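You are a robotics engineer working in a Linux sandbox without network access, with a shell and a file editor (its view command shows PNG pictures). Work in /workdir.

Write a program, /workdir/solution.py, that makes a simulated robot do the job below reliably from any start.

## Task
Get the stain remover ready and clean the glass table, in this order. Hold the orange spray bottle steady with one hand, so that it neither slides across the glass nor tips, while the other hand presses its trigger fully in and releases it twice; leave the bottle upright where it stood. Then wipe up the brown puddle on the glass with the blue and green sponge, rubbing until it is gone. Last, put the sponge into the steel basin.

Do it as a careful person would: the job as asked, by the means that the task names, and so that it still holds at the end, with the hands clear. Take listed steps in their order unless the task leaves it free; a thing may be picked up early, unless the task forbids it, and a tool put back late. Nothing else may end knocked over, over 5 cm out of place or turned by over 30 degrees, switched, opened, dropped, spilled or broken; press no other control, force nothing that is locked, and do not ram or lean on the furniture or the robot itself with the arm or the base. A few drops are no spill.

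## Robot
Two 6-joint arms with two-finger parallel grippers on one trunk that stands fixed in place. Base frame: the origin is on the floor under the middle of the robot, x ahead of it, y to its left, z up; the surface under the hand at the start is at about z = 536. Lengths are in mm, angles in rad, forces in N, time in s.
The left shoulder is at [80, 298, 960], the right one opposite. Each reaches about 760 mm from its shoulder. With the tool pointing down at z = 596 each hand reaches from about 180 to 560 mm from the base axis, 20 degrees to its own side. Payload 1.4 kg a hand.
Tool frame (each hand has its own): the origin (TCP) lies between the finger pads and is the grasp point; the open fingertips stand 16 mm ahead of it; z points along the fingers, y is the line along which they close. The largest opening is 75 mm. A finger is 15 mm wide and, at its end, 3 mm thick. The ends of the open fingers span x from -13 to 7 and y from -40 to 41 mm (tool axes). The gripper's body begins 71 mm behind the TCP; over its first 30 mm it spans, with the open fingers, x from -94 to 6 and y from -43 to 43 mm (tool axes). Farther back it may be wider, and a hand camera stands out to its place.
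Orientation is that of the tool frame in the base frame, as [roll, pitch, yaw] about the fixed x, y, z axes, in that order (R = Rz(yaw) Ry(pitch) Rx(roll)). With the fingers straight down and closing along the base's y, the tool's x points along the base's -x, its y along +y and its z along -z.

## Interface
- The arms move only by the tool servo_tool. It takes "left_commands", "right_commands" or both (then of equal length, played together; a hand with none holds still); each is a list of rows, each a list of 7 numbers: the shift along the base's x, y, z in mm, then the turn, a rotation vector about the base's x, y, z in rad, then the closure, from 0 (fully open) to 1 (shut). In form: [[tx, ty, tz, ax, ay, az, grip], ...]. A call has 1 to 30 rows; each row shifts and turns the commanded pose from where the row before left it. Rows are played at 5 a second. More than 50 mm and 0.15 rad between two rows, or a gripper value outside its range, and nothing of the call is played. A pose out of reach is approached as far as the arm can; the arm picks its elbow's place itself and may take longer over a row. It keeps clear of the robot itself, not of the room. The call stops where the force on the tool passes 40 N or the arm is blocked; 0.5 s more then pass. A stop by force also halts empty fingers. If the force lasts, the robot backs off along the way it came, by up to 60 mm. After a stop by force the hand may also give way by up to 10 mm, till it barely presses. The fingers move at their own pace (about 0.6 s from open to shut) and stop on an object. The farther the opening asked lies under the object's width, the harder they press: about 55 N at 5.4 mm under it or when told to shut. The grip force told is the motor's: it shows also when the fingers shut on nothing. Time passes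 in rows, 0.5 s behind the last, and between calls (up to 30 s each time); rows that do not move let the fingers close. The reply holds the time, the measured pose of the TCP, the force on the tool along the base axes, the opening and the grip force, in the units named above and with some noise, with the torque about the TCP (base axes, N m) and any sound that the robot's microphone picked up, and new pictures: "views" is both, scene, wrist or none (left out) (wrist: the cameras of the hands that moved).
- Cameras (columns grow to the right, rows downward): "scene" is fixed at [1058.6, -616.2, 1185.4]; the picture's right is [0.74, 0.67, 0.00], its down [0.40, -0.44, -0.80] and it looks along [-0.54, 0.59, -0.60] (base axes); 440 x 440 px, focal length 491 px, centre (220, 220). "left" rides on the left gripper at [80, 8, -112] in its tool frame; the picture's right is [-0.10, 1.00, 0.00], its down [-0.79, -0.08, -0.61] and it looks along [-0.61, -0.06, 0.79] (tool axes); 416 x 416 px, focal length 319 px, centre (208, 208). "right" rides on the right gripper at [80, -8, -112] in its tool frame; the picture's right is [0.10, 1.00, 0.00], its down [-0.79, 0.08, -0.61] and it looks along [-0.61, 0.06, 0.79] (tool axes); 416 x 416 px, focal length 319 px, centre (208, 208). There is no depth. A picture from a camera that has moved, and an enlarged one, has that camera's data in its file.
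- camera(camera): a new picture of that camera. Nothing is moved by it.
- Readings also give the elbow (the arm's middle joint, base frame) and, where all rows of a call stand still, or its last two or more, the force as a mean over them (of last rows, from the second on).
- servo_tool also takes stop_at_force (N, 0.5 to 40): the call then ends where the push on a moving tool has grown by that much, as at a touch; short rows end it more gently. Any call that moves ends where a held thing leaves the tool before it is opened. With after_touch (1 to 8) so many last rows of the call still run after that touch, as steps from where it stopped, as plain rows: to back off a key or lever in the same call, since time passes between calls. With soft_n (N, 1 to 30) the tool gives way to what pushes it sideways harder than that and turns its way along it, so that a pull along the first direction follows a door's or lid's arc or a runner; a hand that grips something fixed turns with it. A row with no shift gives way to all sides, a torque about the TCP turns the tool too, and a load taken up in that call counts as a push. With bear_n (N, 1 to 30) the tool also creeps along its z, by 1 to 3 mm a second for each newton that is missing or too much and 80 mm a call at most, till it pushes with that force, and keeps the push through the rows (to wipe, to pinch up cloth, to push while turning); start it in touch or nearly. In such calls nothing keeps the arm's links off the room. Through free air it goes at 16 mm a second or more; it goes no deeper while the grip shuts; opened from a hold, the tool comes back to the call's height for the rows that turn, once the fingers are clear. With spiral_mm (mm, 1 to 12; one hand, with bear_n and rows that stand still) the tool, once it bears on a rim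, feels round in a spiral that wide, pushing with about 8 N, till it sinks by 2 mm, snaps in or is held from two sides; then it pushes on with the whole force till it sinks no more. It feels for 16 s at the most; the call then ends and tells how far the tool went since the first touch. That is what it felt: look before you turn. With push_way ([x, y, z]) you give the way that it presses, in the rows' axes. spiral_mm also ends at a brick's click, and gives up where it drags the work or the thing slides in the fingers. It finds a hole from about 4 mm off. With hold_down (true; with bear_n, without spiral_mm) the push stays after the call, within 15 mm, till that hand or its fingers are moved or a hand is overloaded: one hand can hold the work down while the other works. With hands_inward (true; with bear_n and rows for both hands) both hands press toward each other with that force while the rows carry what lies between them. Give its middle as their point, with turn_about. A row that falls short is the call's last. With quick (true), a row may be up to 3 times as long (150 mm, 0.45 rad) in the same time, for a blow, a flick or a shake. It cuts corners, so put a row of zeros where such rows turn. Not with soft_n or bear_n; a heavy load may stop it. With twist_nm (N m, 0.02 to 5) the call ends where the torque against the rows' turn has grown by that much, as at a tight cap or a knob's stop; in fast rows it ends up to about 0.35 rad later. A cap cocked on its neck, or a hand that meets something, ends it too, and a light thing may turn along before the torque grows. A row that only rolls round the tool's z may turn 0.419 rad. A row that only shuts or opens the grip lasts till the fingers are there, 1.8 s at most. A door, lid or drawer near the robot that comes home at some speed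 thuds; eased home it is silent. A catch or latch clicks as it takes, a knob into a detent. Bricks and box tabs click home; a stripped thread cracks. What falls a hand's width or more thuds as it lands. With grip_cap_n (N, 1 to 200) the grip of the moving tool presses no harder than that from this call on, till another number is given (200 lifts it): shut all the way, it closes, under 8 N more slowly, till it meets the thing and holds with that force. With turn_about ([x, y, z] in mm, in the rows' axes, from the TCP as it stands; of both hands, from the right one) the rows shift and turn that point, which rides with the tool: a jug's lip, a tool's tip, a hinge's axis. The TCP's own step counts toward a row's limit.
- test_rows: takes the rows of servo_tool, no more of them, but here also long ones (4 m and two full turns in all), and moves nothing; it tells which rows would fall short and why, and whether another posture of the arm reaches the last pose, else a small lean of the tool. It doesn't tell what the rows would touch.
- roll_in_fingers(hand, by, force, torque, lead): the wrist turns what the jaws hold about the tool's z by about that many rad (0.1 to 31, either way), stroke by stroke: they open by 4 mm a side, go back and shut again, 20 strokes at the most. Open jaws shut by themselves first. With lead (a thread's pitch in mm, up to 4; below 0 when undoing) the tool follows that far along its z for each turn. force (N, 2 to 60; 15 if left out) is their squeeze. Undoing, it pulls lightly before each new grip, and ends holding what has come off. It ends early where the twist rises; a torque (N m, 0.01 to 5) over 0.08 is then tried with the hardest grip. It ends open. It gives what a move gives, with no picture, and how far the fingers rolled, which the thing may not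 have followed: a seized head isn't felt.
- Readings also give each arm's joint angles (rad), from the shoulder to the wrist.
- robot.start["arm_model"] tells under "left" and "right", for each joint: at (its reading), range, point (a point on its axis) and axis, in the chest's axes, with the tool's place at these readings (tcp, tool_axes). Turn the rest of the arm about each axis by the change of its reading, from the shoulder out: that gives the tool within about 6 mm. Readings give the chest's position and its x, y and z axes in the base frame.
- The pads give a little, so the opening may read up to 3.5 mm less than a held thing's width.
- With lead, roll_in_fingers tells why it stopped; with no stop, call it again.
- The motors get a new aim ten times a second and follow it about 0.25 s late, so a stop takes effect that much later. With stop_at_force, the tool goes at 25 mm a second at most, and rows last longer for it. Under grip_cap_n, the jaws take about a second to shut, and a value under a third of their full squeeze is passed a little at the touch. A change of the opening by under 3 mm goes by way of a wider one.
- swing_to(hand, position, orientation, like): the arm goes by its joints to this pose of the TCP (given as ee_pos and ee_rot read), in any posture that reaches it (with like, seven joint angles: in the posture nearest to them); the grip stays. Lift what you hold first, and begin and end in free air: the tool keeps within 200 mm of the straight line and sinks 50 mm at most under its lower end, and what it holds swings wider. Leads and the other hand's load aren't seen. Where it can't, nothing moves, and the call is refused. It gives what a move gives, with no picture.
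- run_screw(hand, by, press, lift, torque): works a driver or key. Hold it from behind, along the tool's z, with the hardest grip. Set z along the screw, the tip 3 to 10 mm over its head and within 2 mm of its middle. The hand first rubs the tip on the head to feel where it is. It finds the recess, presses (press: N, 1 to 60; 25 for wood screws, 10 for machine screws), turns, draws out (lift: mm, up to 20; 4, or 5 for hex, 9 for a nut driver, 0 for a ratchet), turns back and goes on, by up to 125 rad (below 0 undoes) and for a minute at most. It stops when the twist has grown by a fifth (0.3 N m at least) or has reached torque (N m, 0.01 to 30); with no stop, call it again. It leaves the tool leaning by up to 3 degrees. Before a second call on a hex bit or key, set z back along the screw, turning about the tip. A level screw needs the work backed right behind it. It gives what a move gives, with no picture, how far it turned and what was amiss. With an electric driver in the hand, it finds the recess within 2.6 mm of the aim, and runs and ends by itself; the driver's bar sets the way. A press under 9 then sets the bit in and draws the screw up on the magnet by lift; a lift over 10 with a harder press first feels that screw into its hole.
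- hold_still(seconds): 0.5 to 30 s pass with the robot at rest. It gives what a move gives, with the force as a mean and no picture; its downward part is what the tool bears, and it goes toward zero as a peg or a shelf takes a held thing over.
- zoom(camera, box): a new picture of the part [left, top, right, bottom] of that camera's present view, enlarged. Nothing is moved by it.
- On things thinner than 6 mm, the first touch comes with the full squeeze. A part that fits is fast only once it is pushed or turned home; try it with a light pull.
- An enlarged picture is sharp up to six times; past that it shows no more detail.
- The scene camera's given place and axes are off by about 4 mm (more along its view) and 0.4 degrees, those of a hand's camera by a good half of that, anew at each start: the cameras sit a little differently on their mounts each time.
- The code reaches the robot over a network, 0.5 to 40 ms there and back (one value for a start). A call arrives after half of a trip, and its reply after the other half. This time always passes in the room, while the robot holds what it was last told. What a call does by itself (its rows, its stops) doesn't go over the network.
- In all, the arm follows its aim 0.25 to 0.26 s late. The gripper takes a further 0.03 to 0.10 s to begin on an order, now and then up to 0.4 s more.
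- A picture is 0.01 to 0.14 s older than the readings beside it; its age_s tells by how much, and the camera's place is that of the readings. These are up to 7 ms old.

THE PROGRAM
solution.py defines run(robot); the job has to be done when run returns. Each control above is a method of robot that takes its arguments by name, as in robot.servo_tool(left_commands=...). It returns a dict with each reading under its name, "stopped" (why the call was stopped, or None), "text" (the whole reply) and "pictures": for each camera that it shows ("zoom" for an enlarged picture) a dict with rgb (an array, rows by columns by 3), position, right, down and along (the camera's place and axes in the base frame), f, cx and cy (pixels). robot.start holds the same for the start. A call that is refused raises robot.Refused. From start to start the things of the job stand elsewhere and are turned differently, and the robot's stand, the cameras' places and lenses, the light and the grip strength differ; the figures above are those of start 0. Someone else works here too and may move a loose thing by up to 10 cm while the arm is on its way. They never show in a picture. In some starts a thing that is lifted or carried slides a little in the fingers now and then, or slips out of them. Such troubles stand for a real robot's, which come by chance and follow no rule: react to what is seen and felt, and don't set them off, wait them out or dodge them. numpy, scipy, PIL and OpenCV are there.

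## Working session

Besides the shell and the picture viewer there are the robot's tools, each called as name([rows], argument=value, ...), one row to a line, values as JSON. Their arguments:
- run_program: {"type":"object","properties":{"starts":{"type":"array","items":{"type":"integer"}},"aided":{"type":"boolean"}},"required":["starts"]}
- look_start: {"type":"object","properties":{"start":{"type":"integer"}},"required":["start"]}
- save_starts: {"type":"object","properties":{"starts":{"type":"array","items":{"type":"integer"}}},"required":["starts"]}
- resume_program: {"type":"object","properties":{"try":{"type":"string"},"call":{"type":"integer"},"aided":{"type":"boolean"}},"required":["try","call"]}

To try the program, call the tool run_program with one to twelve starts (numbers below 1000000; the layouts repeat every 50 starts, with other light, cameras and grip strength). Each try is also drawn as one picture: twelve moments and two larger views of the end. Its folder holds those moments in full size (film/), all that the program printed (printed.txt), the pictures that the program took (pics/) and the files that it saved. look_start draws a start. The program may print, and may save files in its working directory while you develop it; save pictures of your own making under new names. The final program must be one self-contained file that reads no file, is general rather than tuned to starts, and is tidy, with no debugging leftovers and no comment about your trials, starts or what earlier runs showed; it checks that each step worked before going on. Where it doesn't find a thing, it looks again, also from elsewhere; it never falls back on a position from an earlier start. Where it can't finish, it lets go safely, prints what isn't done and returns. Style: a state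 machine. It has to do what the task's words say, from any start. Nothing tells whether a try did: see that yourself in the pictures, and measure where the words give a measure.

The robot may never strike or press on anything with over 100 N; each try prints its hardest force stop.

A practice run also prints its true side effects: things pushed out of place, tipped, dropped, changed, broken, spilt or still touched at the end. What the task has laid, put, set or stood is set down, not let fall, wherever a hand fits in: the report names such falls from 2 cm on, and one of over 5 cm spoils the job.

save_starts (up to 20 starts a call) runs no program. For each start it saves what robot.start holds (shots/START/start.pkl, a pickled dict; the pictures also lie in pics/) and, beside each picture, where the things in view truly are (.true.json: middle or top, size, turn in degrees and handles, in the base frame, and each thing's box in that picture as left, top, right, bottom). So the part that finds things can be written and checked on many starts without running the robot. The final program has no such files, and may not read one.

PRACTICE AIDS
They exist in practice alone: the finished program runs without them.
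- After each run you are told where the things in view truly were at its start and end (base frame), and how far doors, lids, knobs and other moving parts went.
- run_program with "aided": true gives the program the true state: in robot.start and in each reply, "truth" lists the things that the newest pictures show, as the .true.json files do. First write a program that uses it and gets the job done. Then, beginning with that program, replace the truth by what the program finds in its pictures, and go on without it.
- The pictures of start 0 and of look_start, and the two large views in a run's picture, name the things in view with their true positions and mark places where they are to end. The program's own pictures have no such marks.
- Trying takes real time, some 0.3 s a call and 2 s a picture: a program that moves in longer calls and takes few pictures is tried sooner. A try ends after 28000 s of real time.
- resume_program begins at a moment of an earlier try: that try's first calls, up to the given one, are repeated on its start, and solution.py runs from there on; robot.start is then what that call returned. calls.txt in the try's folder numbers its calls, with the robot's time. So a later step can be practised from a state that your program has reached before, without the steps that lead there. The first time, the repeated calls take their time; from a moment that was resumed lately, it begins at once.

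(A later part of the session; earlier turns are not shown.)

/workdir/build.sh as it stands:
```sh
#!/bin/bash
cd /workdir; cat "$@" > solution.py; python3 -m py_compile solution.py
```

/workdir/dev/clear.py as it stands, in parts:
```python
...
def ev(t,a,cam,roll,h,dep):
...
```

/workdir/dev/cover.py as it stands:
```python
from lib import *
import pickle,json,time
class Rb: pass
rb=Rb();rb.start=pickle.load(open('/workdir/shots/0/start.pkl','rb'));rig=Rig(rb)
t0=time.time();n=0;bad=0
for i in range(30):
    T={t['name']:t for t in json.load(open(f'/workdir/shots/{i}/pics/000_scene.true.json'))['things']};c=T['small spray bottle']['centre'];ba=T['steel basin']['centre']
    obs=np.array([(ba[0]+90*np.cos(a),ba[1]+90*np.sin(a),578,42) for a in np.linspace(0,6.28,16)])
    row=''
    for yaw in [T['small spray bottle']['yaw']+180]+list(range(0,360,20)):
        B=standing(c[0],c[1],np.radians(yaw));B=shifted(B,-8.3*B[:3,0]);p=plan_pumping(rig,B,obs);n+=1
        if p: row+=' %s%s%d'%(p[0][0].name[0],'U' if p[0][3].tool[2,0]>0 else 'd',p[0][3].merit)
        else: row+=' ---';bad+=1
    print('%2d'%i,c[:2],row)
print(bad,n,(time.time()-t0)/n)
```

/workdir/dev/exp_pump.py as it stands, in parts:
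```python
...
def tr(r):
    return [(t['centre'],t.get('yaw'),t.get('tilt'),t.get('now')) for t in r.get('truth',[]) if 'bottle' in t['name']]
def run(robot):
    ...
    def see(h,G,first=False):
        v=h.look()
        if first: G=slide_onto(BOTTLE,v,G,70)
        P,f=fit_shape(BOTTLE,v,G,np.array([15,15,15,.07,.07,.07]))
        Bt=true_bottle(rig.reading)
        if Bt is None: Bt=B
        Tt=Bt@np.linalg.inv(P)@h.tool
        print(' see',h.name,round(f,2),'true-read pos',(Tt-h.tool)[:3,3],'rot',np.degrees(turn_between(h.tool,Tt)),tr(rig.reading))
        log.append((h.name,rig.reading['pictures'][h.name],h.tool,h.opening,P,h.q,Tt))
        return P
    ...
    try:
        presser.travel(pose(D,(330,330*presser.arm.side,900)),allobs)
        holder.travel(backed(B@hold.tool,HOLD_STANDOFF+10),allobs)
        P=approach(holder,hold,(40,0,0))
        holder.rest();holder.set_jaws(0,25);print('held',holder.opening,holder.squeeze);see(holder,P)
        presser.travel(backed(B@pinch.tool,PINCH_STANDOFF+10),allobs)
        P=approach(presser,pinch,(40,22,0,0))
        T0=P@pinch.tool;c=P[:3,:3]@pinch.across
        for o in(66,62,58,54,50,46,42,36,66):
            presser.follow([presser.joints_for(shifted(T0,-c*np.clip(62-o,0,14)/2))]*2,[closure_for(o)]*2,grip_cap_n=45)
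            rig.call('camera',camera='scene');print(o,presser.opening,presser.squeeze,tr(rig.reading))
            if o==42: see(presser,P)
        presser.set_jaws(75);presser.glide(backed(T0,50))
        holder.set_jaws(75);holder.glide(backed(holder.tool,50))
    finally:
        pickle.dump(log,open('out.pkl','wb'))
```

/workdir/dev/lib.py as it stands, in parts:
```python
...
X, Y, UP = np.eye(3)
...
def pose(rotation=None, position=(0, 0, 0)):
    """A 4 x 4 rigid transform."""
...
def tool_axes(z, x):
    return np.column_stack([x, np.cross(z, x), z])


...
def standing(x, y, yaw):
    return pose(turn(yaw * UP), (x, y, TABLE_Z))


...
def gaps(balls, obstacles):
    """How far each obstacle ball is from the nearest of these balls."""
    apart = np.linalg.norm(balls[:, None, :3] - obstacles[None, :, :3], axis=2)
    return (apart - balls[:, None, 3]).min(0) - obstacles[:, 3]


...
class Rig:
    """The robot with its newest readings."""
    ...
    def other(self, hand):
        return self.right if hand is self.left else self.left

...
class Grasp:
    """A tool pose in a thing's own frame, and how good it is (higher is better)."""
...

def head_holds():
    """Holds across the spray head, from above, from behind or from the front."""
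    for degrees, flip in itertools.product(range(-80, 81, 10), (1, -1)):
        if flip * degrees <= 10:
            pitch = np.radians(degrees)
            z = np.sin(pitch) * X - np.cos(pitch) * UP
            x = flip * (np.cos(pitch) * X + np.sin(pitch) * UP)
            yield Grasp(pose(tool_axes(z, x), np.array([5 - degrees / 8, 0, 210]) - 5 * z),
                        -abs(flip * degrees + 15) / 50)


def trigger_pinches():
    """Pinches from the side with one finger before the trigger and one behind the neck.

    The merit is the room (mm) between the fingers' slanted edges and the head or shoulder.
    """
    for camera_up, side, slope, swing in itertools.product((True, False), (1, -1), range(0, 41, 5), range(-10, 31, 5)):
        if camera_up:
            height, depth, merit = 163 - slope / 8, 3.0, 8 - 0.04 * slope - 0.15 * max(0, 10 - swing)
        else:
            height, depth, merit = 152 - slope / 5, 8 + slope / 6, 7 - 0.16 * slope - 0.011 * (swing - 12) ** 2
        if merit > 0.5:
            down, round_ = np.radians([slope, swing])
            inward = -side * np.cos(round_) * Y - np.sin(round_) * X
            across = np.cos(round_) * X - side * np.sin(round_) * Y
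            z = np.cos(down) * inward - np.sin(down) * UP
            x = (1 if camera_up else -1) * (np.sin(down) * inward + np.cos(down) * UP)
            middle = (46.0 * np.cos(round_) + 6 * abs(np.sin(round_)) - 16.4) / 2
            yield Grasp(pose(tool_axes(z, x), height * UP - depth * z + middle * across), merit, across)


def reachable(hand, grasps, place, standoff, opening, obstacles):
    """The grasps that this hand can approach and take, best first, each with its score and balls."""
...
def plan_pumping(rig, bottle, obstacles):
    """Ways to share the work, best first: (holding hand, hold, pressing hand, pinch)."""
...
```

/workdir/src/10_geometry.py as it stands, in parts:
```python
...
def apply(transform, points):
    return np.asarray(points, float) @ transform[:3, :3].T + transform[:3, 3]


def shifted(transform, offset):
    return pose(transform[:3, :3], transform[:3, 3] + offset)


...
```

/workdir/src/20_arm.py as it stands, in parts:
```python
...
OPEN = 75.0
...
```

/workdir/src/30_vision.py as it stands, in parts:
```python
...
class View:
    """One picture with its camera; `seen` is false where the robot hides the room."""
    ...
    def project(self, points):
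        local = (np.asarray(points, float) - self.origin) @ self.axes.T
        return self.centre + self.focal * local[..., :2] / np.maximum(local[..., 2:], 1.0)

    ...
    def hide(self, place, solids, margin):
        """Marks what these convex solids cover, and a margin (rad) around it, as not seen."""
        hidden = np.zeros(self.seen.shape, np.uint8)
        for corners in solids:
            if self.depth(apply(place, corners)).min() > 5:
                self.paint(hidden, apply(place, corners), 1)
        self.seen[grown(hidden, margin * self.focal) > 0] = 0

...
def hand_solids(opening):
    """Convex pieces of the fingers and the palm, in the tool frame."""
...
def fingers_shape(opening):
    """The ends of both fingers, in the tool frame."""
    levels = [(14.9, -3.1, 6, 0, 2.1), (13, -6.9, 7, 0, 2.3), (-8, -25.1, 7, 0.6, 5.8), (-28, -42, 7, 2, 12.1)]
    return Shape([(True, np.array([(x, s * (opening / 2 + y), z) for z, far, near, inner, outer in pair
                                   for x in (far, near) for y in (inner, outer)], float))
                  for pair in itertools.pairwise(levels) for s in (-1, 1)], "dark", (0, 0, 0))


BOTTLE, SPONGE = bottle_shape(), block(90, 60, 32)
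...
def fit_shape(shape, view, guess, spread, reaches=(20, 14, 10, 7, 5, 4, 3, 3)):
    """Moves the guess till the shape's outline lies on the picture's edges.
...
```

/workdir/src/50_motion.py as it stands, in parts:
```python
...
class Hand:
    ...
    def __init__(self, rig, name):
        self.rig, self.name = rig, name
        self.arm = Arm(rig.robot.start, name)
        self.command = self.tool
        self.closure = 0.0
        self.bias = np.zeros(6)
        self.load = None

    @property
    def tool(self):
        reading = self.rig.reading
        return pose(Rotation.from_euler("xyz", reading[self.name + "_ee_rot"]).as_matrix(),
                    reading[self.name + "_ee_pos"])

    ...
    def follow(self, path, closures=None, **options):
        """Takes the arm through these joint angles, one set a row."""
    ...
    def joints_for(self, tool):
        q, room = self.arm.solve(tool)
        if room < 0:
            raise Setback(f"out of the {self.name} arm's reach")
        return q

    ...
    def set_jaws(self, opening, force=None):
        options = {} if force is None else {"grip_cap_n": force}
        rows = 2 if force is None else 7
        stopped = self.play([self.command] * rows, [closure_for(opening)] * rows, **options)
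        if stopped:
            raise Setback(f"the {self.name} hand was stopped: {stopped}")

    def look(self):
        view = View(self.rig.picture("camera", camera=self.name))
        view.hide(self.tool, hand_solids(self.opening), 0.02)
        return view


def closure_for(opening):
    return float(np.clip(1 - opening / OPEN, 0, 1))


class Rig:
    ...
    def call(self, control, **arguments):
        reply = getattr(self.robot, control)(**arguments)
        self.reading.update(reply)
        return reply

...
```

View /workdir/a.png

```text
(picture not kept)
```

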